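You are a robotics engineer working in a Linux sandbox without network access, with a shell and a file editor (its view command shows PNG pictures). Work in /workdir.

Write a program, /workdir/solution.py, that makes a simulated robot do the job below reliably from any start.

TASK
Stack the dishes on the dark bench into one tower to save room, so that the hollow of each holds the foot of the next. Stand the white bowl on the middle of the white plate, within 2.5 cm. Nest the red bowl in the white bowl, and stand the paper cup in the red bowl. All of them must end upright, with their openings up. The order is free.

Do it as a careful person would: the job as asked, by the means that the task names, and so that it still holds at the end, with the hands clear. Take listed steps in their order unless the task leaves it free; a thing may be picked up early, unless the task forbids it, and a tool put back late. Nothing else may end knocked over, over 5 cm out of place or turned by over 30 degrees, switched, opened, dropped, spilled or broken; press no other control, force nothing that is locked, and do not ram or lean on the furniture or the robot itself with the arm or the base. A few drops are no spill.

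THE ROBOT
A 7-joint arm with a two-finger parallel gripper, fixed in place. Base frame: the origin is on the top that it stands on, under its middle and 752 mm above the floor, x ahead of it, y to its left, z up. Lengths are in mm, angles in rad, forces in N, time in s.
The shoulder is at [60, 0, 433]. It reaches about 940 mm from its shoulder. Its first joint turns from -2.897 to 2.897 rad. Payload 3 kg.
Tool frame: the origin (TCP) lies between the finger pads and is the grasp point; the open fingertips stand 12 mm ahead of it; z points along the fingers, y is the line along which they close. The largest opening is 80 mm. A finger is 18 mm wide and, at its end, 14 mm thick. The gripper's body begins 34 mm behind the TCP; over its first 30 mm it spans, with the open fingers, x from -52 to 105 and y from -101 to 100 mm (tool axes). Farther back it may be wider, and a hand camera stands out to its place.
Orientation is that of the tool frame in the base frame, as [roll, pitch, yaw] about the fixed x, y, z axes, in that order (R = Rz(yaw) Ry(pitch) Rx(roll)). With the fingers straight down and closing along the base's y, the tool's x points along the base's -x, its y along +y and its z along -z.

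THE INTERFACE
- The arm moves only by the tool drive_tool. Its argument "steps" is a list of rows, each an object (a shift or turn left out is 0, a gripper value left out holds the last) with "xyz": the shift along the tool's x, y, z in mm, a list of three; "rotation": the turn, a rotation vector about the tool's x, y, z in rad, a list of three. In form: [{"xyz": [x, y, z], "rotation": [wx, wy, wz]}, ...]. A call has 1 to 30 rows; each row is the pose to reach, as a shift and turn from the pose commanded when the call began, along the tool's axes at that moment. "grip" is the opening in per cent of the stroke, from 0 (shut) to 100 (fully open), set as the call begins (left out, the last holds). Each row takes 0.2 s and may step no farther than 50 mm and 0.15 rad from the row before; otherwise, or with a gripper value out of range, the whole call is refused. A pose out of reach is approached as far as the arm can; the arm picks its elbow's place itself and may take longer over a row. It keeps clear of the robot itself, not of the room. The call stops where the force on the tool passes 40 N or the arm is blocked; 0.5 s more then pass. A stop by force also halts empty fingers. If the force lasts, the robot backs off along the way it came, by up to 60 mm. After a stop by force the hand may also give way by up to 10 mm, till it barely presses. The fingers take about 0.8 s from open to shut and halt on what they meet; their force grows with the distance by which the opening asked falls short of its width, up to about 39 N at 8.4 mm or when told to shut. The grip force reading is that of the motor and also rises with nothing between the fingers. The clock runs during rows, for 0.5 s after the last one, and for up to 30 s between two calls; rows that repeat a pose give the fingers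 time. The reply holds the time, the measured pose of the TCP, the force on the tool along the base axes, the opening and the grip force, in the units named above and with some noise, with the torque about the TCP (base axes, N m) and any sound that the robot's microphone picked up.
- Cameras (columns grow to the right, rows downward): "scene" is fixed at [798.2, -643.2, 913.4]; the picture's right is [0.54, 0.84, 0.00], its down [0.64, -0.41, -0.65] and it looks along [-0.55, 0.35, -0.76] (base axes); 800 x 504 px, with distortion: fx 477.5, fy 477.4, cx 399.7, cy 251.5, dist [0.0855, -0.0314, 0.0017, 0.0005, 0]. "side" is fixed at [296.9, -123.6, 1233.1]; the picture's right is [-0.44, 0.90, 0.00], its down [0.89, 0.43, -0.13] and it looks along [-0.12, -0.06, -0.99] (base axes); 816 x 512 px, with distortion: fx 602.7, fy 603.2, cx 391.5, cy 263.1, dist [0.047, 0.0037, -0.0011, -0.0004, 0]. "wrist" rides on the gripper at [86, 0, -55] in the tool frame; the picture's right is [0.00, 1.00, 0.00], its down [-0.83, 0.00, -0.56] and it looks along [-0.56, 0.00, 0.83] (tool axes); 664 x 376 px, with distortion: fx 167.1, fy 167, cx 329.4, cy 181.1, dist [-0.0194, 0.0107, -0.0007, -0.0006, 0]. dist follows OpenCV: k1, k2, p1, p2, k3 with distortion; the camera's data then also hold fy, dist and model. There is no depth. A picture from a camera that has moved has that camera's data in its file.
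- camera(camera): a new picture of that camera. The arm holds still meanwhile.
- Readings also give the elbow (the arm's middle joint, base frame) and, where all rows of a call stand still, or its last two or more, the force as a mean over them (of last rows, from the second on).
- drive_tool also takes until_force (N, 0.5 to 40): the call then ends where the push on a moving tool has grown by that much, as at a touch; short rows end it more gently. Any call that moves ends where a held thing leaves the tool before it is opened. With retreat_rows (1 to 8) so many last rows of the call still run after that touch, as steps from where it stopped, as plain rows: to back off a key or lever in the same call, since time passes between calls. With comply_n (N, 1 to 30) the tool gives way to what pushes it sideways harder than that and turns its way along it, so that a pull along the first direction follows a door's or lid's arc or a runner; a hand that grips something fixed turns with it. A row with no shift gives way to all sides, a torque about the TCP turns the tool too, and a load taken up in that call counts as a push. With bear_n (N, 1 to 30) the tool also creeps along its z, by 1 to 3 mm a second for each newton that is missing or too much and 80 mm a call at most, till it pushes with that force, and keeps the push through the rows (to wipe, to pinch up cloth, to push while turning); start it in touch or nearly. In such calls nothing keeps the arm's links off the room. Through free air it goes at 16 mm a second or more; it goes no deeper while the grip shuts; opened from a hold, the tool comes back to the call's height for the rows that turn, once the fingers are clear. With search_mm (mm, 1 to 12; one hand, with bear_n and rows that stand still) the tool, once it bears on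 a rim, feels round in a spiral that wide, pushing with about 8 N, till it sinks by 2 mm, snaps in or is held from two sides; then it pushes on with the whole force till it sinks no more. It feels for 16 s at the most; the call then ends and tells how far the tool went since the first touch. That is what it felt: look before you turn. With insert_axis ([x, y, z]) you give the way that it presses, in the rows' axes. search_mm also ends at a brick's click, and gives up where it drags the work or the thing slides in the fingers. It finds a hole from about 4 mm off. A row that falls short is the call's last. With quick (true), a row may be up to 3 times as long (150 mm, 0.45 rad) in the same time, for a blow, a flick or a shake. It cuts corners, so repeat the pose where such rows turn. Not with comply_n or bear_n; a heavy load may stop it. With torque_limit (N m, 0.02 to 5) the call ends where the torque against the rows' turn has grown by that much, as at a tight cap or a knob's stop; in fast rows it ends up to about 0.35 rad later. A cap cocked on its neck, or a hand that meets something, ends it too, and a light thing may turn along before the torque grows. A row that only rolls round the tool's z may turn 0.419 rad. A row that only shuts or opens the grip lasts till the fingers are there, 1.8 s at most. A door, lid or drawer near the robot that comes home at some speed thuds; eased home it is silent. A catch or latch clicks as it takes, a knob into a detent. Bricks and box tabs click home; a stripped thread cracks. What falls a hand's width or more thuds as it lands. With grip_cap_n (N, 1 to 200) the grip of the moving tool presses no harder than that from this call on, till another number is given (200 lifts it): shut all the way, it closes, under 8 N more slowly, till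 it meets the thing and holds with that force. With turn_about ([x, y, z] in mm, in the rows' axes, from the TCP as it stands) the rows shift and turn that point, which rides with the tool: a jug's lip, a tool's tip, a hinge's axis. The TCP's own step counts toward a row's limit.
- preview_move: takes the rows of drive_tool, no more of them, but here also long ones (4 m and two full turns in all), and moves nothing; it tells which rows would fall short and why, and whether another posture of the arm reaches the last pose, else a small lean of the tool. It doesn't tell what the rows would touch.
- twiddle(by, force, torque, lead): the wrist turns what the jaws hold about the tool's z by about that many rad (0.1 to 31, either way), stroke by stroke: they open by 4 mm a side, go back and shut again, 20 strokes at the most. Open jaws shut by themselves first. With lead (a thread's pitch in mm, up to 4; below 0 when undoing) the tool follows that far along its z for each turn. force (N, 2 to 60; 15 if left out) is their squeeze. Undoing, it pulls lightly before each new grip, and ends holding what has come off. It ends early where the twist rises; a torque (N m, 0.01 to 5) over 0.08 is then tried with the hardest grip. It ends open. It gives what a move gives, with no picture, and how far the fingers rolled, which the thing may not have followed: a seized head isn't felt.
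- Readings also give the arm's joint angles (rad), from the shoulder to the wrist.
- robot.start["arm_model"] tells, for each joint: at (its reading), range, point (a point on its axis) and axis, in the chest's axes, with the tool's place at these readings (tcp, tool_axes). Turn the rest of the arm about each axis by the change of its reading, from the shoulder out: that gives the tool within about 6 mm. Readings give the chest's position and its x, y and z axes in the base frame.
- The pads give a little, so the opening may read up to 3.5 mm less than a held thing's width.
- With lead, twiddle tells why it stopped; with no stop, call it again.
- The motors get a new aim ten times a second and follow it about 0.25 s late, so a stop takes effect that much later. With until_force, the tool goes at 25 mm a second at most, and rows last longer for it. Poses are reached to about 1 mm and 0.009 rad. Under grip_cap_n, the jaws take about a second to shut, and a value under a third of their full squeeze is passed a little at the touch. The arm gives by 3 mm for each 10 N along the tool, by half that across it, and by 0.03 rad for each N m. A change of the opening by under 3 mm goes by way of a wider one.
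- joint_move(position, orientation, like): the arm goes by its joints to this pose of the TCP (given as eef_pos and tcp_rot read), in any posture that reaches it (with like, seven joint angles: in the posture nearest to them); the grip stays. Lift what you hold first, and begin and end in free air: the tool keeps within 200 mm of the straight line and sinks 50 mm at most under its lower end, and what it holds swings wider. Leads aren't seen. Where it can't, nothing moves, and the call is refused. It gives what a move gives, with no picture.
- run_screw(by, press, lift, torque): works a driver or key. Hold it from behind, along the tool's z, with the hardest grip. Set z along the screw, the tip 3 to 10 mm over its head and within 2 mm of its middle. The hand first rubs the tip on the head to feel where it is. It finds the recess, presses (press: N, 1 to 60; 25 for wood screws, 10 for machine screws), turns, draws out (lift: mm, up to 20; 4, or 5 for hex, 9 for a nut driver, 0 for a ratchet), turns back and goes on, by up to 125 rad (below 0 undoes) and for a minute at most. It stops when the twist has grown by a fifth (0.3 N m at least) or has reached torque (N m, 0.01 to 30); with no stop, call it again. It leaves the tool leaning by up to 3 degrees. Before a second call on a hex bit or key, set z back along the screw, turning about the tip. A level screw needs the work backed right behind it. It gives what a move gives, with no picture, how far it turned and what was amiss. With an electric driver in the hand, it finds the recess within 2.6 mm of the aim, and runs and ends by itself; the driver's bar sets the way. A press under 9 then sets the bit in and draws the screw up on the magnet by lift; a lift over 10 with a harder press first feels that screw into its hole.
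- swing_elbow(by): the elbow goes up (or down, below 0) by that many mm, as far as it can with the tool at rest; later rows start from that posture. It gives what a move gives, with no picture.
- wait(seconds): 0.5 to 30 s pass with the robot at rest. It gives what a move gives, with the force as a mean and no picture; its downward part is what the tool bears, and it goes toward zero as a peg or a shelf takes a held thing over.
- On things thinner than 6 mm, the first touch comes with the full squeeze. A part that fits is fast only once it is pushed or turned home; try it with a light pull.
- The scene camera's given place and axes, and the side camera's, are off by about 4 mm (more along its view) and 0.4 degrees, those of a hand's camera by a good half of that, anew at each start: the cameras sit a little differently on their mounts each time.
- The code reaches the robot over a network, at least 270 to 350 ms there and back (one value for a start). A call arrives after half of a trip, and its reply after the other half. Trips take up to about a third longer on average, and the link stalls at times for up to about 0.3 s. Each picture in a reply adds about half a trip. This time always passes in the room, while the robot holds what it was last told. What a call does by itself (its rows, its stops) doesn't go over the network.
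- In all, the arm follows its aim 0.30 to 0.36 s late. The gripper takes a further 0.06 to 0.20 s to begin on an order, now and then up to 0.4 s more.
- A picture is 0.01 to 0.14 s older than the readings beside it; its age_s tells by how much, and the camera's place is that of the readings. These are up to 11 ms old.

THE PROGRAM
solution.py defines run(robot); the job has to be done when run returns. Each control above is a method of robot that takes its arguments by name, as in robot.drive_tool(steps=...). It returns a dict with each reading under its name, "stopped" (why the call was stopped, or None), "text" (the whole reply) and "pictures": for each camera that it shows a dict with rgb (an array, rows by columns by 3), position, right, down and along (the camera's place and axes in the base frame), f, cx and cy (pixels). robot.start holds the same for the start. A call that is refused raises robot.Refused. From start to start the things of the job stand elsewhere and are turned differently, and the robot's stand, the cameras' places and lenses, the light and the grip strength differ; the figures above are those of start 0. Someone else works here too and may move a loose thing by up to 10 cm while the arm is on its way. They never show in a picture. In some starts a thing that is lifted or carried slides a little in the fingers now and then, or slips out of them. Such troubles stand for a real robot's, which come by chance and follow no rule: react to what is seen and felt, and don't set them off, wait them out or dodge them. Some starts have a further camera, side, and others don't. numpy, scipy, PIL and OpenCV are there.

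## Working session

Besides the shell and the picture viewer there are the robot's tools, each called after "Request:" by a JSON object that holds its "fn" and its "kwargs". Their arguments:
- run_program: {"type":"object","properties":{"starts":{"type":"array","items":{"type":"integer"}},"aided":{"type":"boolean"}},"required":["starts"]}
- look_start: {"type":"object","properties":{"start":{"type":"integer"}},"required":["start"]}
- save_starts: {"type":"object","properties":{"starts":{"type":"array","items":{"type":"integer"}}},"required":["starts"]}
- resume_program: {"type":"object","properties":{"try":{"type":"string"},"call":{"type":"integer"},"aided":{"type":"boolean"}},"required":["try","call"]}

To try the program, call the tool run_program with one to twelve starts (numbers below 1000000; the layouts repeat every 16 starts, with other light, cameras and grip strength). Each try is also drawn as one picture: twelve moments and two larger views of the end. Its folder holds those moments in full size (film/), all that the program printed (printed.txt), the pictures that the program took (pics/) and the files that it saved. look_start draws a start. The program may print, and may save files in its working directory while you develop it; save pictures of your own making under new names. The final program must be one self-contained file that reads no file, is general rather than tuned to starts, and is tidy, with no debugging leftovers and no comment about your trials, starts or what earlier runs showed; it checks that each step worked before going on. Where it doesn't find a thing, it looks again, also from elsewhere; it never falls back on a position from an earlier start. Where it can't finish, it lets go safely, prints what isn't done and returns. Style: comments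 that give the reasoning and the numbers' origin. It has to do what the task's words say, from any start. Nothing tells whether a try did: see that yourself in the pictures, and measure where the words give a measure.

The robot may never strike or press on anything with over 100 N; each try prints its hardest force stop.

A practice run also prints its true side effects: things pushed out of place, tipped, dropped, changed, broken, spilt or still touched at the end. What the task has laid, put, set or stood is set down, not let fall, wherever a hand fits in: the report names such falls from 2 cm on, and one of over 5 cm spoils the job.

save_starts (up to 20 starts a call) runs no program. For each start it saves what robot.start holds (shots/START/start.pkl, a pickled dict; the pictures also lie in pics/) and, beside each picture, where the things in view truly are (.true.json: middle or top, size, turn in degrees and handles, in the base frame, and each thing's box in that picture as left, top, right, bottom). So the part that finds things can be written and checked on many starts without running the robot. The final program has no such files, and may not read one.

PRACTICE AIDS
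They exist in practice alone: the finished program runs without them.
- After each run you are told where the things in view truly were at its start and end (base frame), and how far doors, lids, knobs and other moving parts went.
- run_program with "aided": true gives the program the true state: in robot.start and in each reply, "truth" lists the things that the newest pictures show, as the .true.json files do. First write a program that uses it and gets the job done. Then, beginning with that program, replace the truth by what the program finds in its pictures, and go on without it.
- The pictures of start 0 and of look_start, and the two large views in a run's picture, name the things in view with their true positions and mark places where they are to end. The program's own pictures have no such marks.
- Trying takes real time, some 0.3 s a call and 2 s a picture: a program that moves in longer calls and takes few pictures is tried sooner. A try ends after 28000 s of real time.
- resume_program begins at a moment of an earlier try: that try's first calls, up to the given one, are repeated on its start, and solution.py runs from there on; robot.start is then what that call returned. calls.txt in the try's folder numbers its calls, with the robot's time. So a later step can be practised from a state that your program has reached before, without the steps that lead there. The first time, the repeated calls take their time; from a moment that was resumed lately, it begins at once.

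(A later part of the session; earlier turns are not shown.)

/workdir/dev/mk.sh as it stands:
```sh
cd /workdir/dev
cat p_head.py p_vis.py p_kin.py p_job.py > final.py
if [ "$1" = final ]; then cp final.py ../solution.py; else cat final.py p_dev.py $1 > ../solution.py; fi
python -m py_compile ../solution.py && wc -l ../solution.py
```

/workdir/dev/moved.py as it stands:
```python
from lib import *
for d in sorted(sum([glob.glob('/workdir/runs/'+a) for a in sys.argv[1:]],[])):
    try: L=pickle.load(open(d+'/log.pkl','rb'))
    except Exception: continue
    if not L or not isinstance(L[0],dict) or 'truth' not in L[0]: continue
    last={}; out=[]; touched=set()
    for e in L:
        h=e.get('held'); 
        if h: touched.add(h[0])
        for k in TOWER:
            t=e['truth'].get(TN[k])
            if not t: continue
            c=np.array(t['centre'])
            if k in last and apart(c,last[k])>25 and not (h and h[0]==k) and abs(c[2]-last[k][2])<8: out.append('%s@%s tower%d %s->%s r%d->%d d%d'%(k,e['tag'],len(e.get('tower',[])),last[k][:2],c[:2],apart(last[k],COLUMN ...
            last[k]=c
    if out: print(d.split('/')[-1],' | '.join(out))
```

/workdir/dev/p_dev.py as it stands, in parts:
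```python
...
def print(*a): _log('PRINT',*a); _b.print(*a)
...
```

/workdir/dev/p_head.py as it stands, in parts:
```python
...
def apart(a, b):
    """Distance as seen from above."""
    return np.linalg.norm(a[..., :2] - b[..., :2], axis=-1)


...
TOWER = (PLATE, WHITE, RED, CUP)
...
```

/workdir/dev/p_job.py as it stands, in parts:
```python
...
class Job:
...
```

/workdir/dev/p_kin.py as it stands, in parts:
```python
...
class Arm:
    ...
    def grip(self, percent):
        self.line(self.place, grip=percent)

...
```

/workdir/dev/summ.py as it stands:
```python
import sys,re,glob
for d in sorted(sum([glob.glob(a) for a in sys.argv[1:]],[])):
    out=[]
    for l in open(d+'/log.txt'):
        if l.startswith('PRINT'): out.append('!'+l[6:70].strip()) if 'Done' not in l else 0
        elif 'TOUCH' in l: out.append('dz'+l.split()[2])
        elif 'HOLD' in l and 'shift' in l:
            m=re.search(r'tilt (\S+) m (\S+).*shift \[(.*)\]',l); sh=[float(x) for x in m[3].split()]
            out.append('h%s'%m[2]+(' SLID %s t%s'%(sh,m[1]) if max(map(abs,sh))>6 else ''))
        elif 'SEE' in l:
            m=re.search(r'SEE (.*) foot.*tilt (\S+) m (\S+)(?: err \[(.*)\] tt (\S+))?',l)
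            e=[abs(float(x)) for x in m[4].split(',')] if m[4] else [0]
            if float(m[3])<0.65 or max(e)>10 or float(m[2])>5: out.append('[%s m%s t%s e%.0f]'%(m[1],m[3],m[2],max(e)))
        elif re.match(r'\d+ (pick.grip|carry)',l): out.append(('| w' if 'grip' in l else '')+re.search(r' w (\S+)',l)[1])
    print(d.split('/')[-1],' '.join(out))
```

Request:
{"fn": "run_program", "kwargs": {"starts": [122,124,117,125,112,121,138,140,113,127,114,115], "aided": true}}

```text
start 122: the program ran to its end; ended at 102 s after 51 calls; force stops 0; side effects: none; picture: runs/016_start122/film.png
truly, at the start (base frame, mm): basting bowl middle [283.0, 317.0, 34.0], turned -141.0 degrees; serving plate middle [266.0, -31.0, 13.0], turned -101.0 degrees; dip bowl middle [391.0, -302.0, 34.0], turned 73.0 degrees; paper cup middle [121.0, -272.0, 56.0], turned 26.0 degrees
truly, at the end (base frame, mm): basting bowl middle [268.0, -30.0, 39.0], turned 155.0 degrees; serving plate middle [266.0, -31.0, 13.0], turned -101.0 degrees; dip bowl middle [265.0, -29.0, 64.0], turned 105.0 degrees; paper cup middle [265.0, -27.0, 94.0], turned 94.0 degrees
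truly, parts that move: yellow lighter trigger slides from 0 (shut) to 9 (open) mm: -0 at the start, -0 to -0 on the way, -0 at the end
Done: plate, white bowl, red bowl and paper cup stand in one tower.

start 124: the program ran to its end; ended at 101 s after 51 calls; force stops 0; side effects: none; picture: runs/016_start124/film.png
truly, at the start (base frame, mm): basting bowl middle [258.0, 540.0, 34.0], turned -73.0 degrees; serving plate middle [315.0, 181.0, 13.0], turned -12.0 degrees; dip bowl middle [424.0, -89.0, 34.0], turned -39.0 degrees; paper cup middle [191.0, -185.0, 56.0], turned 19.0 degrees
truly, at the end (base frame, mm): basting bowl middle [318.0, 181.0, 39.0], turned -104.0 degrees; serving plate middle [315.0, 181.0, 13.0], turned -12.0 degrees; dip bowl middle [317.0, 180.0, 64.0], turned 9.0 degrees; paper cup middle [313.0, 184.0, 94.0], turned 109.0 degrees
Done: plate, white bowl, red bowl and paper cup stand in one tower.

start 117: the program ran to its end; ended at 114 s after 53 calls; force stops 0; side effects: none; picture: runs/016_start117/film.png
truly, at the start (base frame, mm): basting bowl middle [57.0, 363.0, 34.0], turned 118.0 degrees; serving plate middle [318.0, 78.0, 13.0], turned -24.0 degrees; dip bowl middle [434.0, -307.0, 34.0], turned -42.0 degrees; paper cup middle [168.0, -306.0, 56.0], turned -20.0 degrees; gas lighter middle [162.0, -583.0, 12.0], turned -112.0 degrees; yellow lighter trigger middle [167.0, -554.0, 12.0], slid to -0.0 (shut 0.0, open 9.0)
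truly, at the end (base frame, mm): basting bowl middle [318.0, 79.0, 39.0], turned 47.0 degrees; serving plate middle [318.0, 78.0, 13.0], turned -24.0 degrees; dip bowl middle [318.0, 78.0, 64.0], turned 17.0 degrees; paper cup middle [317.0, 75.0, 94.0], turned 66.0 degrees
truly, parts that move: yellow lighter trigger slides from 0 (shut) to 9 (open) mm: -0 at the start, -0 to -0 on the way, -0 at the end
Done: plate, white bowl, red bowl and paper cup stand in one tower.

start 125: the program ran to its end; ended at 116 s after 55 calls; force stops 0; side effects: none; picture: runs/016_start125/film.png
truly, at the start (base frame, mm): basting bowl middle [18.0, -481.0, 34.0], turned 176.0 degrees; serving plate middle [224.0, -241.0, 13.0], turned -81.0 degrees; dip bowl middle [53.0, 312.0, 34.0], turned 38.0 degrees; paper cup middle [363.0, 129.0, 56.0], turned -76.0 degrees; stained sheet pan middle [742.0, -108.0, 13.0], turned 91.0 degrees
truly, at the end (base frame, mm): basting bowl middle [226.0, -241.0, 39.0], turned -145.0 degrees; serving plate middle [224.0, -241.0, 13.0], turned -81.0 degrees; dip bowl middle [226.0, -241.0, 64.0], turned -107.0 degrees; paper cup middle [224.0, -243.0, 94.0], turned -146.0 degrees; lifting hook middle [418.0, -578.0, 7.0], turned -94.0 degrees
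truly, parts that move: yellow lighter trigger slides from 0 (shut) to 9 (open) mm: -0 at the start, -0 to -0 on the way, -0 at the end
Done: plate, white bowl, red bowl and paper cup stand in one tower.

start 112: the program ran to its end; ended at 102 s after 52 calls; force stops 0; side effects: none; picture: runs/016_start112/film.png
truly, at the start (base frame, mm): basting bowl middle [277.0, 105.0, 34.0], turned 10.0 degrees; serving plate middle [101.0, -313.0, 13.0], turned -40.0 degrees; dip bowl middle [296.0, -630.0, 34.0], turned -141.0 degrees; paper cup middle [97.0, -630.0, 56.0], turned -72.0 degrees; gas lighter middle [-348.0, -677.0, 12.0], turned -157.0 degrees
truly, at the end (base frame, mm): basting bowl middle [102.0, -311.0, 39.0], turned -97.0 degrees; serving plate middle [101.0, -313.0, 13.0], turned -40.0 degrees; dip bowl middle [102.0, -310.0, 64.0], turned -147.0 degrees; paper cup middle [101.0, -310.0, 94.0], turned -67.0 degrees
truly, parts that move: yellow lighter trigger slides from 0 (shut) to 9 (open) mm: -0 at the start, -0 to -0 on the way, -0 at the end
Done: plate, white bowl, red bowl and paper cup stand in one tower.

start 121: the program ran to its end; ended at 111 s after 56 calls; force stops 0; side effects: none; picture: runs/016_start121/film.png
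truly, at the start (base frame, mm): basting bowl middle [383.0, 176.0, 34.0], turned -140.0 degrees; serving plate middle [351.0, -87.0, 13.0], turned -87.0 degrees; dip bowl middle [332.0, -449.0, 34.0], turned -92.0 degrees; paper cup middle [83.0, -417.0, 56.0], turned 156.0 degrees
truly, at the end (base frame, mm): basting bowl middle [351.0, -85.0, 39.0], turned 177.0 degrees; serving plate middle [351.0, -87.0, 13.0], turned -87.0 degrees; dip bowl middle [348.0, -83.0, 64.0], turned -45.0 degrees; paper cup middle [346.0, -85.0, 94.0], turned -130.0 degrees
truly, parts that move: yellow lighter trigger slides from 0 (shut) to 9 (open) mm: -0 at the start, -0 to -0 on the way, -0 at the end
Done: plate, white bowl, red bowl and paper cup stand in one tower.

start 138: the program ran to its end; ended at 103 s after 52 calls; force stops 0; side effects: none; picture: runs/016_start138/film.png
truly, at the start (base frame, mm): basting bowl middle [283.0, 317.0, 34.0], turned -141.0 degrees; serving plate middle [266.0, -31.0, 13.0], turned -101.0 degrees; dip bowl middle [391.0, -302.0, 34.0], turned 73.0 degrees; paper cup middle [121.0, -272.0, 56.0], turned 26.0 degrees
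truly, at the end (base frame, mm): basting bowl middle [267.0, -29.0, 39.0], turned 155.0 degrees; serving plate middle [266.0, -31.0, 13.0], turned -101.0 degrees; dip bowl middle [267.0, -30.0, 64.0], turned 105.0 degrees; paper cup middle [266.0, -32.0, 94.0], turned 99.0 degrees
truly, parts that move: yellow lighter trigger slides from 0 (shut) to 9 (open) mm: -0 at the start, -0 to -0 on the way, -0 at the end
Done: plate, white bowl, red bowl and paper cup stand in one tower.

start 140: the program ran to its end; ended at 116 s after 57 calls; force stops 0; side effects: none; picture: runs/016_start140/film.png
truly, at the start (base frame, mm): basting bowl middle [258.0, 540.0, 34.0], turned -73.0 degrees; serving plate middle [315.0, 181.0, 13.0], turned -12.0 degrees; dip bowl middle [424.0, -89.0, 34.0], turned -39.0 degrees; paper cup middle [191.0, -185.0, 56.0], turned 19.0 degrees
truly, at the end (base frame, mm): basting bowl middle [317.0, 178.0, 39.0], turned -111.0 degrees; serving plate middle [315.0, 181.0, 13.0], turned -12.0 degrees; dip bowl middle [316.0, 176.0, 64.0], turned 9.0 degrees; paper cup middle [317.0, 173.0, 94.0], turned 88.0 degrees
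Done: plate, white bowl, red bowl and paper cup stand in one tower.

start 113: the program ran to its end; ended at 104 s after 55 calls; force stops 0; side effects: none; picture: runs/016_start113/film.png
truly, at the start (base frame, mm): basting bowl middle [180.0, 360.0, 34.0], turned -53.0 degrees; serving plate middle [440.0, 34.0, 13.0], turned 139.0 degrees; dip bowl middle [569.0, -201.0, 34.0], turned -63.0 degrees; paper cup middle [335.0, -145.0, 56.0], turned -140.0 degrees
truly, at the end (base frame, mm): basting bowl middle [441.0, 34.0, 39.0], turned -133.0 degrees; serving plate middle [440.0, 34.0, 13.0], turned 139.0 degrees; dip bowl middle [441.0, 34.0, 64.0], turned -21.0 degrees; paper cup middle [438.0, 32.0, 94.0], turned -96.0 degrees
truly, parts that move: yellow lighter trigger slides from 0 (shut) to 9 (open) mm: -0 at the start, -0 to -0 on the way, -0 at the end
Done: plate, white bowl, red bowl and paper cup stand in one tower.

start 127: the program ran to its end; ended at 113 s after 52 calls; force stops 0; side effects: none; picture: runs/016_start127/film.png
truly, at the start (base frame, mm): basting bowl middle [189.0, -406.0, 34.0], turned 114.0 degrees; serving plate middle [358.0, -83.0, 13.0], turned -28.0 degrees; dip bowl middle [102.0, 372.0, 34.0], turned -23.0 degrees; paper cup middle [396.0, 194.0, 56.0], turned -166.0 degrees
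truly, at the end (base frame, mm): basting bowl middle [359.0, -84.0, 39.0], turned 166.0 degrees; serving plate middle [358.0, -83.0, 13.0], turned -28.0 degrees; dip bowl middle [357.0, -85.0, 64.0], turned -121.0 degrees; paper cup middle [356.0, -84.0, 94.0], turned 144.0 degrees; lifting hook middle [468.0, -528.0, 7.0], turned -94.0 degrees
truly, parts that move: yellow lighter trigger slides from 0 (shut) to 9 (open) mm: -0 at the start, -0 to -0 on the way, -0 at the end
Done: plate, white bowl, red bowl and paper cup stand in one tower.

start 114: the program ran to its end; ended at 98 s after 50 calls; force stops 0; side effects: none; picture: runs/016_start114/film.png
truly, at the start (base frame, mm): basting bowl middle [305.0, 157.0, 34.0], turned 9.0 degrees; serving plate middle [399.0, 448.0, 13.0], turned 122.0 degrees; dip bowl middle [648.0, 663.0, 34.0], turned -60.0 degrees; paper cup middle [705.0, 378.0, 56.0], turned 162.0 degrees
truly, at the end (base frame, mm): basting bowl middle [399.0, 447.0, 39.0], turned 27.0 degrees; serving plate middle [399.0, 448.0, 13.0], turned 122.0 degrees; dip bowl middle [400.0, 450.0, 64.0], turned -36.0 degrees; paper cup middle [401.0, 450.0, 94.0], turned -174.0 degrees
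truly, parts that move: yellow lighter trigger slides from 0 (shut) to 9 (open) mm: -0 at the start, -0 to -0 on the way, -0 at the end
Done: plate, white bowl, red bowl and paper cup stand in one tower.

start 115: the program ran to its end; ended at 104 s after 53 calls; force stops 0; side effects: none; picture: runs/016_start115/film.png
truly, at the start (base frame, mm): basting bowl middle [371.0, 280.0, 34.0], turned 30.0 degrees; serving plate middle [325.0, -198.0, 13.0], turned -169.0 degrees; dip bowl middle [391.0, -463.0, 34.0], turned -27.0 degrees; paper cup middle [37.0, -354.0, 56.0], turned -129.0 degrees
truly, at the end (base frame, mm): basting bowl middle [325.0, -200.0, 39.0], turned -56.0 degrees; serving plate middle [325.0, -198.0, 13.0], turned -169.0 degrees; dip bowl middle [325.0, -200.0, 64.0], turned -14.0 degrees; paper cup middle [327.0, -202.0, 94.0], turned -71.0 degrees
Done: plate, white bowl, red bowl and paper cup stand in one tower.
```

```bash
cd /workdir; sed -i "s/if float(m\[3\])<0.65 or max(e)>10/if m[3]=='0.00': continue\n            if float(m[3])<0.55 or max(e)>14/; s/r'\\\\d+ (pick.grip|carry)'/r'\\\\d+ \\\\S*(pinch.grip|carry)'/" dev/summ.py; sed -i "s/        if l.startswith('PRINT')/        if 'out of reach' in l or 'blocked' in l: out.append('<<'+l.split()[1]+' '+l[l.find('out of reach')+46:][:70].strip()+'>>')\n        if l.startswith('PRINT')/" dev/summ.py; python dev/summ.py 'runs/016_*'; python dev/moved.py '016*'; for s in 122 124 138 140; do grep "carry\|lower " runs/016_start$s/log.txt | tail -4| sed 's/F \[.*\] w/ w/' | cut -c1-150; done
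```

```text
016_start112 | w11.3 3.0 h0.79 SLID [3.9, -5.8, 11.4] t2.9 dz1.8 | w11.2 10.4 h0.89 SLID [3.3, -2.3, 6.9] t1.1 dz-0.5 | w3.4 2.9 h0.75 dz-0.8
016_start113 | w11.4 10.6 h0.70 dz0.7 | w10.0 10.0 h0.88 SLID [6.7, -2.6, -1.2] t0.7 dz7.4 | w2.3 2.6 h0.76 dz-1.7
016_start114 [white bowl m0.90 t0.0 e17] | w11.7 11.6 h0.80 dz0.2 | w10.0 10.0 h0.80 dz8.0 | w3.9 3.2 h0.80 dz-1.3
016_start115 [white bowl m0.93 t0.0 e22] | w10.9 10.1 h0.75 dz1.8 | w9.8 9.8 h0.85 dz6.7 | w3.4 3.4 h0.69 dz-2.5
016_start117 [plate m0.99 t0.0 e20] [white bowl m0.95 t0.0 e20] [paper cup m0.89 t0.0 e21] | w11.6 11.6 h0.74 dz0.5 | w10.2 10.2 h0.82 dz7.5 | w4.2 4.2 h0.82 [red bowl m0.54 t0.0 e1] dz-2.3
016_start121 | w11.4 11.4 h0.74 dz1.7 | w11.2 11.2 h0.75 dz6.6 | w2.7 2.7 h0.72 dz-2.7
016_start122 | w11.0 10.7 h0.82 dz2.0 | w10.4 9.6 h0.83 dz8.8 | w4.4 4.3 h0.72 dz-1.7
016_start124 | w11.5 11.4 h0.71 dz0.6 | w9.8 9.8 h0.78 dz8.8 | w4.6 4.6 h0.84 dz-1.5
016_start125 | w10.2 9.9 h0.82 dz1.3 | w9.7 9.7 9.7 h0.85 dz6.7 [paper cup m0.86 t5.2 e4] | w3.4 3.3 h0.82 dz-1.8
016_start127 | w10.0 10.0 h0.81 dz1.4 | w9.7 9.8 h0.82 dz8.9 | w3.7 3.7 h0.78 dz-1.8
016_start138 | w10.7 10.6 h0.83 dz0.8 | w10.6 9.7 h0.82 dz6.0 | w4.4 3.6 h0.83 SLID [-18.1, -6.5, 5.7] t9.5 dz-1.6
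016_start140 | w11.5 11.5 h0.69 dz1.9 | w10.0 10.0 h0.81 dz10.7 | w3.6 3.6 h0.86 dz-1.8
016_start113 red bowl@23 inspect tower2 [ 569. -201.]->[ 486. -254.] r547->495 d98
016_start115 red bowl@21 inspect tower2 [ 391. -463.]->[ 388. -375.] r569->498 d88
016_start121 red bowl@24 inspect tower2 [ 332. -449.]->[ 304. -381.] r524->452 d73
016_start140 paper cup@40 inspect tower3 [ 191. -185.]->[ 278. -154.] r226->266 d92
41 advance.carry 84.9 [304.2, -16.7, 224.1]  w 4.3 35.8 [-0.36, -0.34, 0.24, 3.03, 0.44, 0.74, -2.37]  
43 advance.lower.lower 87.3 [302.4, -15.4, 225.0]  w 4.3 35.7 [-0.4, -0.35, 0.3, 3.04, 0.47, 0.75, -2.38]  
44 advance.lower.lower 91.3 [301.4, -15.8, 150.5]  w 4.3 36.4 [-0.41, 0.03, 0.33, 3.0, 0.56, 0.41, -2.48]  
45 advance.lower.lower 94.7 [301.3, -15.6, 131.5]  w 4.3 36.4 [-0.42, 0.14, 0.34, 2.98, 0.62, 0.32, -2.54] stopped in row 12: the force on the tool ch
41 advance.carry 85.4 [337.8, 212.8, 222.7]  w 4.6 24.4 [-0.12, -0.04, 0.72, 2.71, 0.37, 0.74, 0.87]  
43 advance.lower.lower 87.1 [335.6, 216.9, 222.6]  w 4.6 24.3 [-0.12, -0.04, 0.72, 2.71, 0.38, 0.74, 0.88]  
44 advance.lower.lower 91.0 [334.6, 216.8, 149.5]  w 4.6 24.4 [-0.11, 0.27, 0.65, 2.7, 0.11, 0.48, 1.03]  
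45 advance.lower.lower 94.4 [335.0, 216.7, 128.8]  w 4.6 24.1 [-0.06, 0.35, 0.58, 2.69, 0.05, 0.42, 1.07] stopped in row 13: the force on the tool cha
42 advance.carry 86.0 [308.1, -17.6, 223.7]  w 3.6 30.7 [-0.38, -0.32, 0.26, 3.01, 0.44, 0.74, -2.37]  
44 advance.lower.lower 88.6 [306.4, -21.4, 224.5]  w 3.6 31.0 [-0.78, -0.49, 0.87, 3.04, 0.68, 0.76, -2.44]  
45 advance.lower.lower 92.6 [307.5, -21.4, 151.0]  w 3.6 31.1 [-1.91, -0.1, 1.96, 3.01, 0.58, 0.34, -2.37]  
46 advance.lower.lower 95.9 [307.1, -21.3, 130.3]  w 4.1 31.3 [-2.16, -0.25, 2.32, 2.94, 0.98, 0.36, -2.66] stopped in row 12: the force on the tool c
47 advance.carry 99.4 [353.6, 175.0, 226.0]  w 3.6 37.1 [0.0, -0.06, 0.6, 2.73, -0.2, 0.75, -0.83]  
49 advance.lower.lower 101.3 [358.7, 172.9, 225.9]  w 3.6 36.8 [-0.0, -0.06, 0.6, 2.72, -0.22, 0.75, -0.83]  
50 advance.lower.lower 105.5 [358.3, 173.2, 148.8]  w 3.6 37.1 [-0.04, 0.26, 0.54, 2.67, -0.61, 0.6, -0.52]  
51 advance.lower.lower 108.8 [357.7, 173.9, 129.1]  w 3.6 36.6 [0.0, 0.33, 0.49, 2.65, -0.7, 0.57, -0.45] stopped in row 12: the force on the tool cha
```

```bash
cd /workdir/dev && cat > x_drop.py <<'E'

_carry=Job.carry; _DROPPED=set()
def carry(self,goal):
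    a=self.arm; name=goal.name
    if name in _DROPPED: return _carry(self,goal)
    _DROPPED.add(name)
    rng=np.random.default_rng(int(abs(a.robot.start['eef_pos'][0]*10))+TOWER.index(name)); short=rng.choice([0,12,25,45,70,100])
    fol=a.follow
    def follow(P,A,**o):
        del a.follow
        d=apart(P,P[-1]); k=int(np.argmax(d<=short)); P=P.copy()
        if k and short: f=(short-d[k])/(d[k-1]-d[k]); P[k]=P[k]+f*(P[k-1]-P[k])
        fol(P[:k+1],A[:k+1]); print('DROP',name,short); a.grip(40); a.grip(0)
    a.follow=follow
    return _carry(self,goal)
Job.carry=carry
E
sh mk.sh x_drop.py
```

```text
1098 ../solution.py
```

Request:
{"fn": "run_program", "kwargs": {"starts": [200,201,202,203,204,205,206,207,208,209,210,211], "aided": true}}

```text
start 200: the program ran to its end; ended at 836 s after 305 calls; force stops 0; side effects: baste bowl was dropped, not set down; basting bowl was let fall 5 cm into its place; picture: runs/017_start200/film.png
truly, at the start (base frame, mm): basting bowl middle [333.0, 105.0, 34.0], turned 130.0 degrees; serving plate middle [624.0, 100.0, 13.0], turned -1.0 degrees; dip bowl middle [927.0, 166.0, 34.0], turned -110.0 degrees; paper cup middle [846.0, -110.0, 56.0], turned -43.0 degrees
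truly, at the end (base frame, mm): basting bowl middle [627.0, 99.0, 39.0], turned 118.0 degrees; serving plate middle [624.0, 100.0, 13.0], turned -1.0 degrees; dip bowl middle [627.0, 99.0, 64.0], turned -102.0 degrees; paper cup middle [759.0, -17.0, 37.0], turned -111.0 degrees
truly, parts that move: yellow lighter trigger slides from 0 (shut) to 9 (open) mm: -0 at the start, -0 to -0 on the way, -0 at the end
DROP white bowl 0
Setback: the white bowl slipped out of the fingers.
DROP red bowl 12
Setback: the red bowl slipped out of the fingers.
DROP paper cup 100
Setback: the paper cup slipped out of the fingers.
Setback: the paper cup isn't where it was.
Setback: the paper cup isn't where it was.
Setback: the paper cup isn't where it was.
Setback: the paper cup isn't where it was.
Setback: the paper cup isn't where it was.
Setback: the paper cup isn't where it was.
Setback: the paper cup isn't where it was.
Setback: the paper cup isn't where it was.
Setback: the paper cup isn't where it was.
Setback: the paper cup isn't where it was.
Setback: the paper cup isn't where it was.
Setback: the paper cup isn't where it was.
Setback: the paper cup isn't where it was.
Setback: the paper cup isn't where it was.
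Setback: the paper cup isn't where it was.
Setback: the paper cup isn't where it was.
Setback: the paper cup isn't where it was.
Setback: the paper cup isn't where it was.
Setback: the paper cup isn't where it was.
Not done: not stacked or not confirmed: paper cup

start 201: the program ran to its end; ended at 441 s after 193 calls; force stops 0; side effects: basting bowl was let fall 4 cm into its place; picture: runs/017_start201/film.png
truly, at the start (base frame, mm): basting bowl middle [383.0, 176.0, 34.0], turned -140.0 degrees; serving plate middle [351.0, -87.0, 13.0], turned -87.0 degrees; dip bowl middle [332.0, -449.0, 34.0], turned -92.0 degrees; paper cup middle [83.0, -417.0, 56.0], turned 156.0 degrees
truly, at the end (base frame, mm): basting bowl middle [342.0, -97.0, 39.0], turned 162.0 degrees; serving plate middle [351.0, -87.0, 13.0], turned -87.0 degrees; dip bowl middle [53.0, -472.0, 34.0], turned 158.0 degrees; paper cup middle [204.0, -262.0, 37.0], turned 142.0 degrees
truly, parts that move: yellow lighter trigger slides from 0 (shut) to 9 (open) mm: -0 at the start, -0 to -0 on the way, -0 at the end
DROP white bowl 0
Setback: the white bowl slipped out of the fingers.
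DROP red bowl 0
Setback: the red bowl slipped out of the fingers.
DROP paper cup 70
Setback: the paper cup slipped out of the fingers.
Setback: the paper cup isn't where it was.
Setback: the red bowl isn't where it was.
Setback: the paper cup doesn't keep still.
Nowhere to be seen: paper cup
Not done: not stacked or not confirmed: red bowl, paper cup

start 202: the program ran to its end; ended at 316 s after 200 calls; force stops 0; side effects: none; picture: runs/017_start202/film.png
truly, at the start (base frame, mm): basting bowl middle [283.0, 317.0, 34.0], turned -141.0 degrees; serving plate middle [266.0, -31.0, 13.0], turned -101.0 degrees; dip bowl middle [391.0, -302.0, 34.0], turned 73.0 degrees; paper cup middle [121.0, -272.0, 56.0], turned 26.0 degrees
truly, at the end (base frame, mm): basting bowl middle [265.0, -28.0, 39.0], turned 161.0 degrees; serving plate middle [267.0, -31.0, 13.0], turned -101.0 degrees; dip bowl middle [263.0, -27.0, 64.0], turned 101.0 degrees; paper cup middle [247.0, -12.0, 100.0], turned 102.0 degrees
truly, parts that move: yellow lighter trigger slides from 0 (shut) to 9 (open) mm: -0 at the start, -0 to -0 on the way, -0 at the end
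DROP white bowl 70
Setback: the white bowl slipped out of the fingers.
DROP red bowl 12
Setback: the red bowl slipped out of the fingers.
DROP paper cup 45
Setback: the paper cup slipped out of the fingers.
Setback: a finger met something at the paper cup.
Setback: a finger met something at the paper cup.
Setback: a finger met something at the paper cup.
Setback: a finger met something at the paper cup.
Setback: a finger met something at the paper cup.
Setback: a finger met something at the paper cup.
Setback: a finger met something at the paper cup.
Setback: a finger met something at the paper cup.
Setback: a finger met something at the paper cup.
Setback: a finger met something at the paper cup.
Setback: a finger met something at the paper cup.
Setback: a finger met something at the paper cup.
Setback: a finger met something at the paper cup.
Setback: a finger met something at the paper cup.
Setback: a finger met something at the paper cup.
Setback: a finger met something at the paper cup.
Setback: a finger met something at the paper cup.
Setback: a finger met something at the paper cup.
Setback: a finger met something at the paper cup.
Not done: not stacked or not confirmed: paper cup

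start 203: the program ran to its end; ended at 311 s after 134 calls; force stops 0; side effects: basting bowl was let fall 4 cm into its place; picture: runs/017_start203/film.png
truly, at the start (base frame, mm): basting bowl middle [876.0, 212.0, 34.0], turned 54.0 degrees; serving plate middle [432.0, 222.0, 13.0], turned 87.0 degrees; dip bowl middle [372.0, -40.0, 34.0], turned 15.0 degrees; paper cup middle [293.0, 462.0, 56.0], turned 176.0 degrees
truly, at the end (base frame, mm): basting bowl middle [428.0, 221.0, 39.0], turned 48.0 degrees; serving plate middle [432.0, 222.0, 13.0], turned 87.0 degrees; dip bowl middle [430.0, 221.0, 64.0], turned 62.0 degrees; paper cup middle [430.0, 222.0, 94.0], turned 145.0 degrees
truly, parts that move: yellow lighter trigger slides from 0 (shut) to 9 (open) mm: -0 at the start, -0 to -0 on the way, -0 at the end
DROP white bowl 0
Setback: the white bowl slipped out of the fingers.
Setback: the white bowl doesn't keep still.
DROP red bowl 25
Setback: the red bowl slipped out of the fingers.
DROP paper cup 25
Setback: the paper cup slipped out of the fingers.
Done: plate, white bowl, red bowl and paper cup stand in one tower.

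start 204: the program ran to its end; ended at 243 s after 108 calls; force stops 0; side effects: basting bowl was let fall 5 cm into its place; picture: runs/017_start204/film.png
truly, at the start (base frame, mm): basting bowl middle [258.0, 540.0, 34.0], turned -73.0 degrees; serving plate middle [315.0, 181.0, 13.0], turned -12.0 degrees; dip bowl middle [424.0, -89.0, 34.0], turned -39.0 degrees; paper cup middle [191.0, -185.0, 56.0], turned 19.0 degrees
truly, at the end (base frame, mm): basting bowl middle [319.0, 176.0, 39.0], turned -98.0 degrees; serving plate middle [315.0, 181.0, 13.0], turned -12.0 degrees; dip bowl middle [319.0, 176.0, 64.0], turned 16.0 degrees; paper cup middle [321.0, 176.0, 94.0], turned 107.0 degrees
truly, parts that move: yellow lighter trigger slides from 0 (shut) to 9 (open) mm: -0 at the start, -0 to -0 on the way, -0 at the end
DROP white bowl 45
Setback: the white bowl slipped out of the fingers.
DROP red bowl 45
Setback: the red bowl slipped out of the fingers.
DROP paper cup 12
Setback: the paper cup slipped out of the fingers.
Setback: the paper cup doesn't keep still.
Done: plate, white bowl, red bowl and paper cup stand in one tower.

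start 205: the program ran to its end; ended at 257 s after 118 calls; force stops 0; side effects: none; picture: runs/017_start205/film.png
truly, at the start (base frame, mm): basting bowl middle [18.0, -481.0, 34.0], turned 176.0 degrees; serving plate middle [224.0, -241.0, 13.0], turned -81.0 degrees; dip bowl middle [53.0, 312.0, 34.0], turned 38.0 degrees; paper cup middle [363.0, 129.0, 56.0], turned -76.0 degrees; gas lighter middle [598.0, 327.0, 12.0], turned 23.0 degrees; yellow lighter trigger middle [574.0, 310.0, 12.0], slid to -0.0 (shut 0.0, open 9.0)
truly, at the end (base frame, mm): basting bowl middle [227.0, -242.0, 39.0], turned -144.0 degrees; serving plate middle [224.0, -241.0, 13.0], turned -81.0 degrees; dip bowl middle [226.0, -242.0, 64.0], turned -108.0 degrees; paper cup middle [228.0, -238.0, 94.0], turned -151.0 degrees; lifting hook middle [418.0, -578.0, 7.0], turned -94.0 degrees
truly, parts that move: yellow lighter trigger slides from 0 (shut) to 9 (open) mm: -0 at the start, -0 to -0 on the way, -0 at the end
DROP white bowl 100
Setback: the white bowl slipped out of the fingers.
DROP red bowl 70
Setback: the red bowl slipped out of the fingers.
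DROP paper cup 0
Setback: the paper cup slipped out of the fingers.
Done: plate, white bowl, red bowl and paper cup stand in one tower.

start 206: the program ran to its end; ended at 518 s after 207 calls; force stops 0; side effects: baste bowl was dropped, not set down; basting bowl was let fall 6 cm into its place; picture: runs/017_start206/film.png
truly, at the start (base frame, mm): basting bowl middle [400.0, 49.0, 34.0], turned -74.0 degrees; serving plate middle [535.0, 295.0, 13.0], turned 53.0 degrees; dip bowl middle [683.0, 609.0, 34.0], turned 46.0 degrees; paper cup middle [750.0, 119.0, 56.0], turned -148.0 degrees
truly, at the end (base frame, mm): basting bowl middle [535.0, 300.0, 39.0], turned -47.0 degrees; serving plate middle [535.0, 295.0, 13.0], turned 53.0 degrees; dip bowl middle [535.0, 298.0, 64.0], turned 32.0 degrees; paper cup middle [535.0, 297.0, 94.0], turned -121.0 degrees
truly, parts that move: yellow lighter trigger slides from 0 (shut) to 9 (open) mm: -0 at the start, -0 to -0 on the way, -0 at the end
DROP white bowl 0
Setback: the white bowl slipped out of the fingers.
DROP red bowl 25
Setback: the red bowl slipped out of the fingers.
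DROP paper cup 70
Setback: the paper cup slipped out of the fingers.
Setback: the paper cup doesn't keep still.
Setback: the paper cup isn't where it was.
Setback: the paper cup doesn't keep still.
Setback: the paper cup isn't where it was.
Setback: the paper cup isn't where it was.
Setback: the paper cup isn't where it was.
Done: plate, white bowl, red bowl and paper cup stand in one tower.

start 207: the program ran to its end; ended at 218 s after 102 calls; force stops 0; side effects: none; picture: runs/017_start207/film.png
truly, at the start (base frame, mm): basting bowl middle [189.0, -406.0, 34.0], turned 114.0 degrees; serving plate middle [358.0, -83.0, 13.0], turned -28.0 degrees; dip bowl middle [102.0, 372.0, 34.0], turned -23.0 degrees; paper cup middle [396.0, 194.0, 56.0], turned -166.0 degrees; lifting hook middle [468.0, -528.0, 7.0], turned -94.0 degrees
truly, at the end (base frame, mm): basting bowl middle [357.0, -85.0, 39.0], turned 153.0 degrees; serving plate middle [358.0, -83.0, 13.0], turned -28.0 degrees; dip bowl middle [356.0, -84.0, 64.0], turned -111.0 degrees; paper cup middle [359.0, -80.0, 94.0], turned 160.0 degrees
truly, parts that move: yellow lighter trigger slides from 0 (shut) to 9 (open) mm: -0 at the start, -0 to -0 on the way, -0 at the end
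DROP white bowl 70
Setback: the white bowl slipped out of the fingers.
DROP red bowl 45
Setback: the red bowl slipped out of the fingers.
DROP paper cup 25
Setback: the paper cup slipped out of the fingers.
Done: plate, white bowl, red bowl and paper cup stand in one tower.

start 208: the program ran to its end; ended at 219 s after 117 calls; force stops 0; side effects: none; picture: runs/017_start208/film.png
truly, at the start (base frame, mm): basting bowl middle [277.0, 105.0, 34.0], turned 10.0 degrees; serving plate middle [101.0, -313.0, 13.0], turned -40.0 degrees; dip bowl middle [296.0, -630.0, 34.0], turned -141.0 degrees; paper cup middle [97.0, -630.0, 56.0], turned -72.0 degrees
truly, at the end (base frame, mm): basting bowl middle [92.0, -307.0, 39.0], turned -101.0 degrees; serving plate middle [100.0, -312.0, 13.0], turned -40.0 degrees; dip bowl middle [88.0, -306.0, 64.0], turned 79.0 degrees; paper cup middle [90.0, -302.0, 97.0], turned -76.0 degrees
truly, parts that move: yellow lighter trigger slides from 0 (shut) to 9 (open) mm: -0 at the start, -0 to -0 on the way, -0 at the end
DROP white bowl 70
Setback: the white bowl slipped out of the fingers.
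DROP red bowl 70
Setback: the red bowl slipped out of the fingers.
Setback: the red bowl slipped out of the fingers.
DROP paper cup 0
Setback: the paper cup slipped out of the fingers.
Done: plate, white bowl, red bowl and paper cup stand in one tower.

start 209: the program ran to its end; ended at 189 s after 95 calls; force stops 0; side effects: none; picture: runs/017_start209/film.png
truly, at the start (base frame, mm): basting bowl middle [180.0, 360.0, 34.0], turned -53.0 degrees; serving plate middle [440.0, 34.0, 13.0], turned 139.0 degrees; dip bowl middle [569.0, -202.0, 34.0], turned -64.0 degrees; paper cup middle [334.0, -145.0, 56.0], turned -140.0 degrees
truly, at the end (base frame, mm): basting bowl middle [436.0, 35.0, 39.0], turned -121.0 degrees; serving plate middle [440.0, 34.0, 13.0], turned 139.0 degrees; dip bowl middle [435.0, 37.0, 64.0], turned -35.0 degrees; paper cup middle [437.0, 37.0, 94.0], turned -104.0 degrees
truly, parts that move: yellow lighter trigger slides from 0 (shut) to 9 (open) mm: -0 at the start, -0 to -0 on the way, -0 at the end
DROP white bowl 25
Setback: the white bowl slipped out of the fingers.
DROP red bowl 25
Setback: the red bowl slipped out of the fingers.
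DROP paper cup 0
Setback: the paper cup slipped out of the fingers.
Done: plate, white bowl, red bowl and paper cup stand in one tower.

start 210: the program ran to its end; ended at 218 s after 111 calls; force stops 0; side effects: none; picture: runs/017_start210/film.png
truly, at the start (base frame, mm): basting bowl middle [306.0, 157.0, 34.0], turned 9.0 degrees; serving plate middle [399.0, 448.0, 13.0], turned 122.0 degrees; dip bowl middle [649.0, 662.0, 34.0], turned -60.0 degrees; paper cup middle [705.0, 378.0, 56.0], turned 162.0 degrees
truly, at the end (base frame, mm): basting bowl middle [390.0, 445.0, 39.0], turned 33.0 degrees; serving plate middle [399.0, 448.0, 13.0], turned 122.0 degrees; dip bowl middle [391.0, 444.0, 64.0], turned -55.0 degrees; paper cup middle [393.0, 443.0, 94.0], turned -177.0 degrees
truly, parts that move: yellow lighter trigger slides from 0 (shut) to 9 (open) mm: -0 at the start, -0 to -0 on the way, -0 at the end
DROP white bowl 12
Setback: the white bowl slipped out of the fingers.
DROP red bowl 45
Setback: the red bowl slipped out of the fingers.
DROP paper cup 0
Setback: the paper cup slipped out of the fingers.
Done: plate, white bowl, red bowl and paper cup stand in one tower.

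start 211: the program ran to its end; ended at 205 s after 102 calls; force stops 0; side effects: none; picture: runs/017_start211/film.png
truly, at the start (base frame, mm): basting bowl middle [371.0, 280.0, 34.0], turned 30.0 degrees; serving plate middle [325.0, -198.0, 13.0], turned -169.0 degrees; dip bowl middle [391.0, -463.0, 34.0], turned -27.0 degrees; paper cup middle [37.0, -354.0, 56.0], turned -129.0 degrees
truly, at the end (base frame, mm): basting bowl middle [323.0, -197.0, 39.0], turned -48.0 degrees; serving plate middle [325.0, -198.0, 13.0], turned -169.0 degrees; dip bowl middle [323.0, -198.0, 64.0], turned -8.0 degrees; paper cup middle [324.0, -198.0, 94.0], turned -62.0 degrees
truly, parts that move: yellow lighter trigger slides from 0 (shut) to 9 (open) mm: -0 at the start, -0 to -0 on the way, -0 at the end
DROP white bowl 100
Setback: the white bowl slipped out of the fingers.
DROP red bowl 0
Setback: the red bowl slipped out of the fingers.
DROP paper cup 12
Setback: the paper cup slipped out of the fingers.
Done: plate, white bowl, red bowl and paper cup stand in one tower.
```

```bash
cd /workdir; for s in 200 201 203 204 206 209 210; do echo == $s; awk '/DROP white/{f=1} /DROP red/{f=0} f' runs/017_start$s/log.txt | grep "SEE white\|HOLD white\|TOUCH\|PRINT\|pinch.grip" | cut -c1-130; done
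```

```text
== 200
PRINT DROP white bowl 0
PRINT Setback: the white bowl slipped out of the fingers.
   SEE white bowl foot [654.4, 87.9, 0.0] tilt 0.0 m 0.75 err [9.4, -5.1, -5.0] tt 0
   SEE white bowl foot [643.7, 92.9, 5.0] tilt 0.0 m 0.79 err [-1.3, -0.1, 0.0] tt 0
   SEE white bowl foot [643.1, 93.5, 5.0] tilt 0.0 m 0.78 err [-1.9, 0.5, 0.0] tt 0
25 advance.pinch.grip 51.8 [587.4, 132.4, 55.2] F [0.6, 0.36, 0.25] T [-0.11, -0.05, 0.1] w 11.2 25.0 [0.35, 0.76, -0.16, 2.12, -1
   HOLD white bowl foot [643.1, 93.5, 5.0] tilt 0.0 m 0.78 err [-1.9, 0.5, 0.0] tt 0 
   HOLD white bowl foot [635.5, 97.2, 59.3] tilt 3.8 m 0.70 err [-1.3, 0.3, 0.2] tt 2 shift [ 0.8  1.4 -0.1]
   TOUCH dz 1.7 True
   SEE white bowl foot [624.9, 102.0, 5.0] tilt 0.0 m 0.00 err [-13.1, 7.0, -54.0] tt 2
   SEE white bowl foot [625.5, 99.1, 5.0] tilt 0.0 m 0.72 err [-0.5, 0.1, 0.0] tt 0
40 advance.pinch.grip 79.8 [858.7, 149.7, 51.6] F [-0.11, 0.65, 0.27] T [-0.08, -0.06, 0.12] w 11.3 25.0 [-0.01, 1.4, 0.34, 0.92, 
== 201
PRINT DROP white bowl 0
PRINT Setback: the white bowl slipped out of the fingers.
   SEE white bowl foot [361.5, -76.3, 0.0] tilt 0.0 m 0.77 err [0.5, 6.7, -5.0] tt 0
   SEE white bowl foot [361.5, -83.5, 5.0] tilt 0.0 m 0.74 err [0.5, -0.5, 0.0] tt 0
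   SEE white bowl foot [362.5, -83.0, 5.0] tilt 0.0 m 0.75 err [1.5, -0.0, 0.0] tt 0
30 advance.pinch.grip 67.5 [424.4, -49.8, 54.8] F [-0.88, -0.65, 1.15] T [0.0, 0.01, -0.01] w 11.3 34.6 [0.24, 0.58, -0.26, 2.55, 
   HOLD white bowl foot [362.5, -83.0, 5.0] tilt 0.0 m 0.75 err [1.5, -0.0, 0.0] tt 0 
   HOLD white bowl foot [353.6, -80.3, 60.6] tilt 2.7 m 0.76 err [3.3, 0.7, 1.6] tt 1 shift [ 0.2  4.6 -1.5]
   TOUCH dz 1.4 True
   SEE white bowl foot [353.1, -88.3, 5.0] tilt 0.0 m 0.00 err [4.1, -6.3, -54.0] tt 1
   SEE white bowl foot [350.7, -90.7, 5.0] tilt 0.0 m 0.75 err [0.7, 0.3, 0.0] tt 0
46 advance.pinch.grip 98.8 [392.3, -481.1, 50.7] F [0.57, -0.04, -0.01] T [0.01, 0.08, -0.03] w 10.9 34.7 [-0.9, 0.88, -0.04, 1.75
== 203
PRINT DROP white bowl 0
PRINT Setback: the white bowl slipped out of the fingers.
   SEE white bowl foot [432.6, 217.8, 0.0] tilt 0.0 m 0.73 err [3.6, -0.2, -5.0] tt 0
   SEE white bowl foot [438.5, 167.7, 29.0] tilt 4.3 m 0.68 err [9.8, -52.8, 23.9] tt 0
   SEE white bowl foot [402.9, 234.6, 35.4] tilt 3.2 m 0.65 err [-25.9, 18.5, 30.3] tt 0
   SEE white bowl foot [401.3, 180.1, 36.9] tilt 3.7 m 0.77 err [-29.0, -39.6, 31.8] tt 0
   SEE white bowl foot [426.4, 218.9, 6.5] tilt 1.4 m 0.74 err [-2.7, 0.1, 1.5] tt 0
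PRINT Setback: the white bowl doesn't keep still.
   SEE white bowl foot [457.3, 214.4, 32.3] tilt 46.8 m 0.73 err [51.5, -12.3, 16.6] tt 0
   SEE white bowl foot [453.8, 185.3, 40.9] tilt 4.9 m 0.72 err [27.7, -33.5, 35.8] tt 0
   SEE white bowl foot [430.6, 226.2, 10.8] tilt 3.5 m 0.61 err [1.8, 6.2, 5.7] tt 0
   SEE white bowl foot [433.8, 221.6, 5.0] tilt 0.0 m 0.73 err [4.8, 3.6, 0.0] tt 0
   SEE white bowl foot [434.9, 222.2, 5.0] tilt 0.0 m 0.71 err [5.9, 4.2, 0.0] tt 0
58 advance.pinch.grip 163.1 [450.5, 293.7, 55.0] F [-0.14, -0.64, 1.33] T [-0.08, -0.07, -0.04] w 9.7 43.3 [0.63, 0.7, 0.04, 2.15,
   HOLD white bowl foot [434.9, 222.2, 5.0] tilt 0.0 m 0.71 err [5.9, 4.2, 0.0] tt 0 
   HOLD white bowl foot [436.0, 229.6, 56.8] tilt 1.6 m 0.72 err [2.9, 1.2, -3.2] tt 1 shift [ 2.2 -5.1  1.7]
   TOUCH dz -2.2 True
   SEE white bowl foot [433.4, 224.5, 5.0] tilt 0.0 m 0.00 err [-0.6, -3.5, -55.0] tt 1
   SEE white bowl foot [434.5, 226.5, 5.0] tilt 0.0 m 0.73 err [4.5, 3.5, 0.0] tt 0
73 advance.pinch.grip 190.8 [436.1, -7.3, 53.0] F [-0.56, -0.09, 0.7] T [-0.1, 0.0, -0.05] w 9.8 43.0 [0.19, 0.58, -0.16, 2.5, -0.
== 204
PRINT DROP white bowl 45
PRINT Setback: the white bowl slipped out of the fingers.
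   SEE white bowl foot [319.0, 194.3, 0.0] tilt 0.0 m 0.81 err [3.0, 8.3, -5.0] tt 0
   SEE white bowl foot [317.0, 186.4, 5.0] tilt 0.0 m 0.79 err [1.0, 0.4, 0.0] tt 0
   SEE white bowl foot [317.2, 185.7, 5.0] tilt 0.0 m 0.76 err [1.2, -0.3, 0.0] tt 0
24 advance.pinch.grip 51.9 [362.1, 237.9, 54.4] F [-0.4, -0.23, -0.04] T [-0.12, 0.02, -0.04] w 10.0 40.4 [0.88, 0.59, -0.16, 2.46
   HOLD white bowl foot [317.2, 185.7, 5.0] tilt 0.0 m 0.76 err [1.2, -0.3, 0.0] tt 0 
   HOLD white bowl foot [320.8, 180.2, 59.2] tilt 1.2 m 0.72 err [0.2, -0.3, -0.8] tt 1 shift [ 2.3 -0.1  1.1]
   TOUCH dz 0.5 True
   SEE white bowl foot [315.0, 182.4, 5.0] tilt 0.0 m 0.00 err [-5.0, 2.4, -55.0] tt 1
   SEE white bowl foot [315.6, 182.4, 5.0] tilt 0.0 m 0.73 err [0.6, 0.4, 0.0] tt 0
40 advance.pinch.grip 81.7 [493.1, -89.2, 49.3] F [0.34, -0.22, -0.15] T [0.01, 0.06, 0.09] w 11.2 40.8 [-0.18, 0.66, -0.01, 2.27,
== 206
PRINT DROP white bowl 0
PRINT Setback: the white bowl slipped out of the fingers.
   SEE white bowl foot [558.2, 304.8, 0.0] tilt 0.0 m 0.73 err [6.2, -2.2, -5.0] tt 0
   SEE white bowl foot [549.9, 304.6, 5.0] tilt 0.0 m 0.70 err [-2.1, -2.4, 0.0] tt 0
   SEE white bowl foot [549.4, 304.0, 5.0] tilt 0.0 m 0.61 err [-2.6, -3.0, 0.0] tt 0
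44 advance.pinch.grip 102.1 [512.9, 364.8, 54.6] F [0.19, 0.28, 0.11] T [-0.1, -0.12, 0.02] w 11.2 35.3 [0.77, 0.82, -0.06, 1.92, 
   HOLD white bowl foot [549.4, 304.0, 5.0] tilt 0.0 m 0.61 err [-2.6, -3.0, 0.0] tt 0 
   HOLD white bowl foot [540.7, 298.0, 59.9] tilt 1.7 m 0.66 err [-3.4, -1.5, 0.8] tt 1 shift [ 4.4  2.1 -0.6]
   TOUCH dz 1.7 True
   SEE white bowl foot [532.6, 292.7, 5.0] tilt 0.0 m 0.00 err [-12.4, -6.3, -54.0] tt 1
   SEE white bowl foot [533.4, 291.0, 5.0] tilt 0.0 m 0.70 err [-3.6, -3.0, 0.0] tt 0
59 advance.pinch.grip 131.8 [649.8, 545.1, 49.1] F [0.76, 0.21, 0.59] T [0.13, -0.01, -0.1] w 11.2 35.2 [0.69, 1.33, 0.08, 1.0, 0.
== 209
PRINT DROP white bowl 25
PRINT Setback: the white bowl slipped out of the fingers.
   SEE white bowl foot [410.5, 77.0, 0.0] tilt 0.0 m 0.82 err [-12.5, 12.0, -5.0] tt 0
   SEE white bowl foot [424.6, 66.6, 5.0] tilt 0.0 m 0.70 err [1.6, 1.6, 0.0] tt 0
   SEE white bowl foot [425.2, 66.6, 5.0] tilt 0.0 m 0.71 err [2.2, 1.6, 0.0] tt 0
24 advance.pinch.grip 54.7 [493.8, 62.5, 56.9] F [-0.28, 0.35, -0.03] T [-0.04, 0.03, -0.03] w 11.2 27.2 [0.27, 0.64, -0.11, 2.29,
   HOLD white bowl foot [425.2, 66.6, 5.0] tilt 0.0 m 0.71 err [2.2, 1.6, 0.0] tt 0 
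   HOLD white bowl foot [430.6, 38.7, 59.1] tilt 1.1 m 0.80 err [2.1, 1.1, 0.1] tt 1 shift [-0.7  0.5  1. ]
   TOUCH dz -0.2 True
   SEE white bowl foot [441.6, 33.8, 5.0] tilt 0.0 m 0.00 err [13.6, -4.2, -54.0] tt 1
   SEE white bowl foot [441.3, 33.2, 5.0] tilt 0.0 m 0.71 err [2.3, 0.2, 0.0] tt 0
39 advance.pinch.grip 81.8 [633.9, -228.6, 50.1] F [-0.14, -0.38, 0.06] T [0.07, 0.03, 0.06] w 11.4 26.6 [-0.13, 1.01, -0.29, 1.55
== 210
PRINT DROP white bowl 12
PRINT Setback: the white bowl slipped out of the fingers.
   SEE white bowl foot [411.9, 439.1, 0.0] tilt 0.0 m 0.78 err [3.9, -2.9, -5.0] tt 0
   SEE white bowl foot [407.9, 441.4, 5.0] tilt 0.0 m 0.76 err [-0.1, -0.6, 0.0] tt 0
   SEE white bowl foot [406.9, 441.3, 5.0] tilt 0.0 m 0.76 err [-1.1, -0.7, 0.0] tt 0
25 advance.pinch.grip 51.3 [399.9, 373.6, 53.7] F [0.16, -0.07, 0.18] T [0.08, 0.07, -0.06] w 10.5 25.0 [0.76, 0.74, 0.18, 2.16, 1
   HOLD white bowl foot [406.9, 441.3, 5.0] tilt 0.0 m 0.76 err [-1.1, -0.7, 0.0] tt 0 
   HOLD white bowl foot [407.0, 446.5, 59.7] tilt 2.1 m 0.72 err [-0.1, -0.3, -0.3] tt 2 shift [ 2.  -0.7  1.4]
   TOUCH dz 1.4 True
   SEE white bowl foot [397.8, 449.5, 5.0] tilt 0.0 m 0.00 err [-9.2, 1.5, -55.0] tt 2
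   SEE white bowl foot [398.4, 449.3, 5.0] tilt 0.0 m 0.73 err [0.4, -0.7, 0.0] tt 0
45 advance.pinch.grip 88.1 [593.2, 614.9, 50.0] F [-0.48, 0.1, -0.04] T [0.07, 0.01, 0.01] w 10.1 24.3 [0.72, 1.44, 0.23, 0.8, -0.
```

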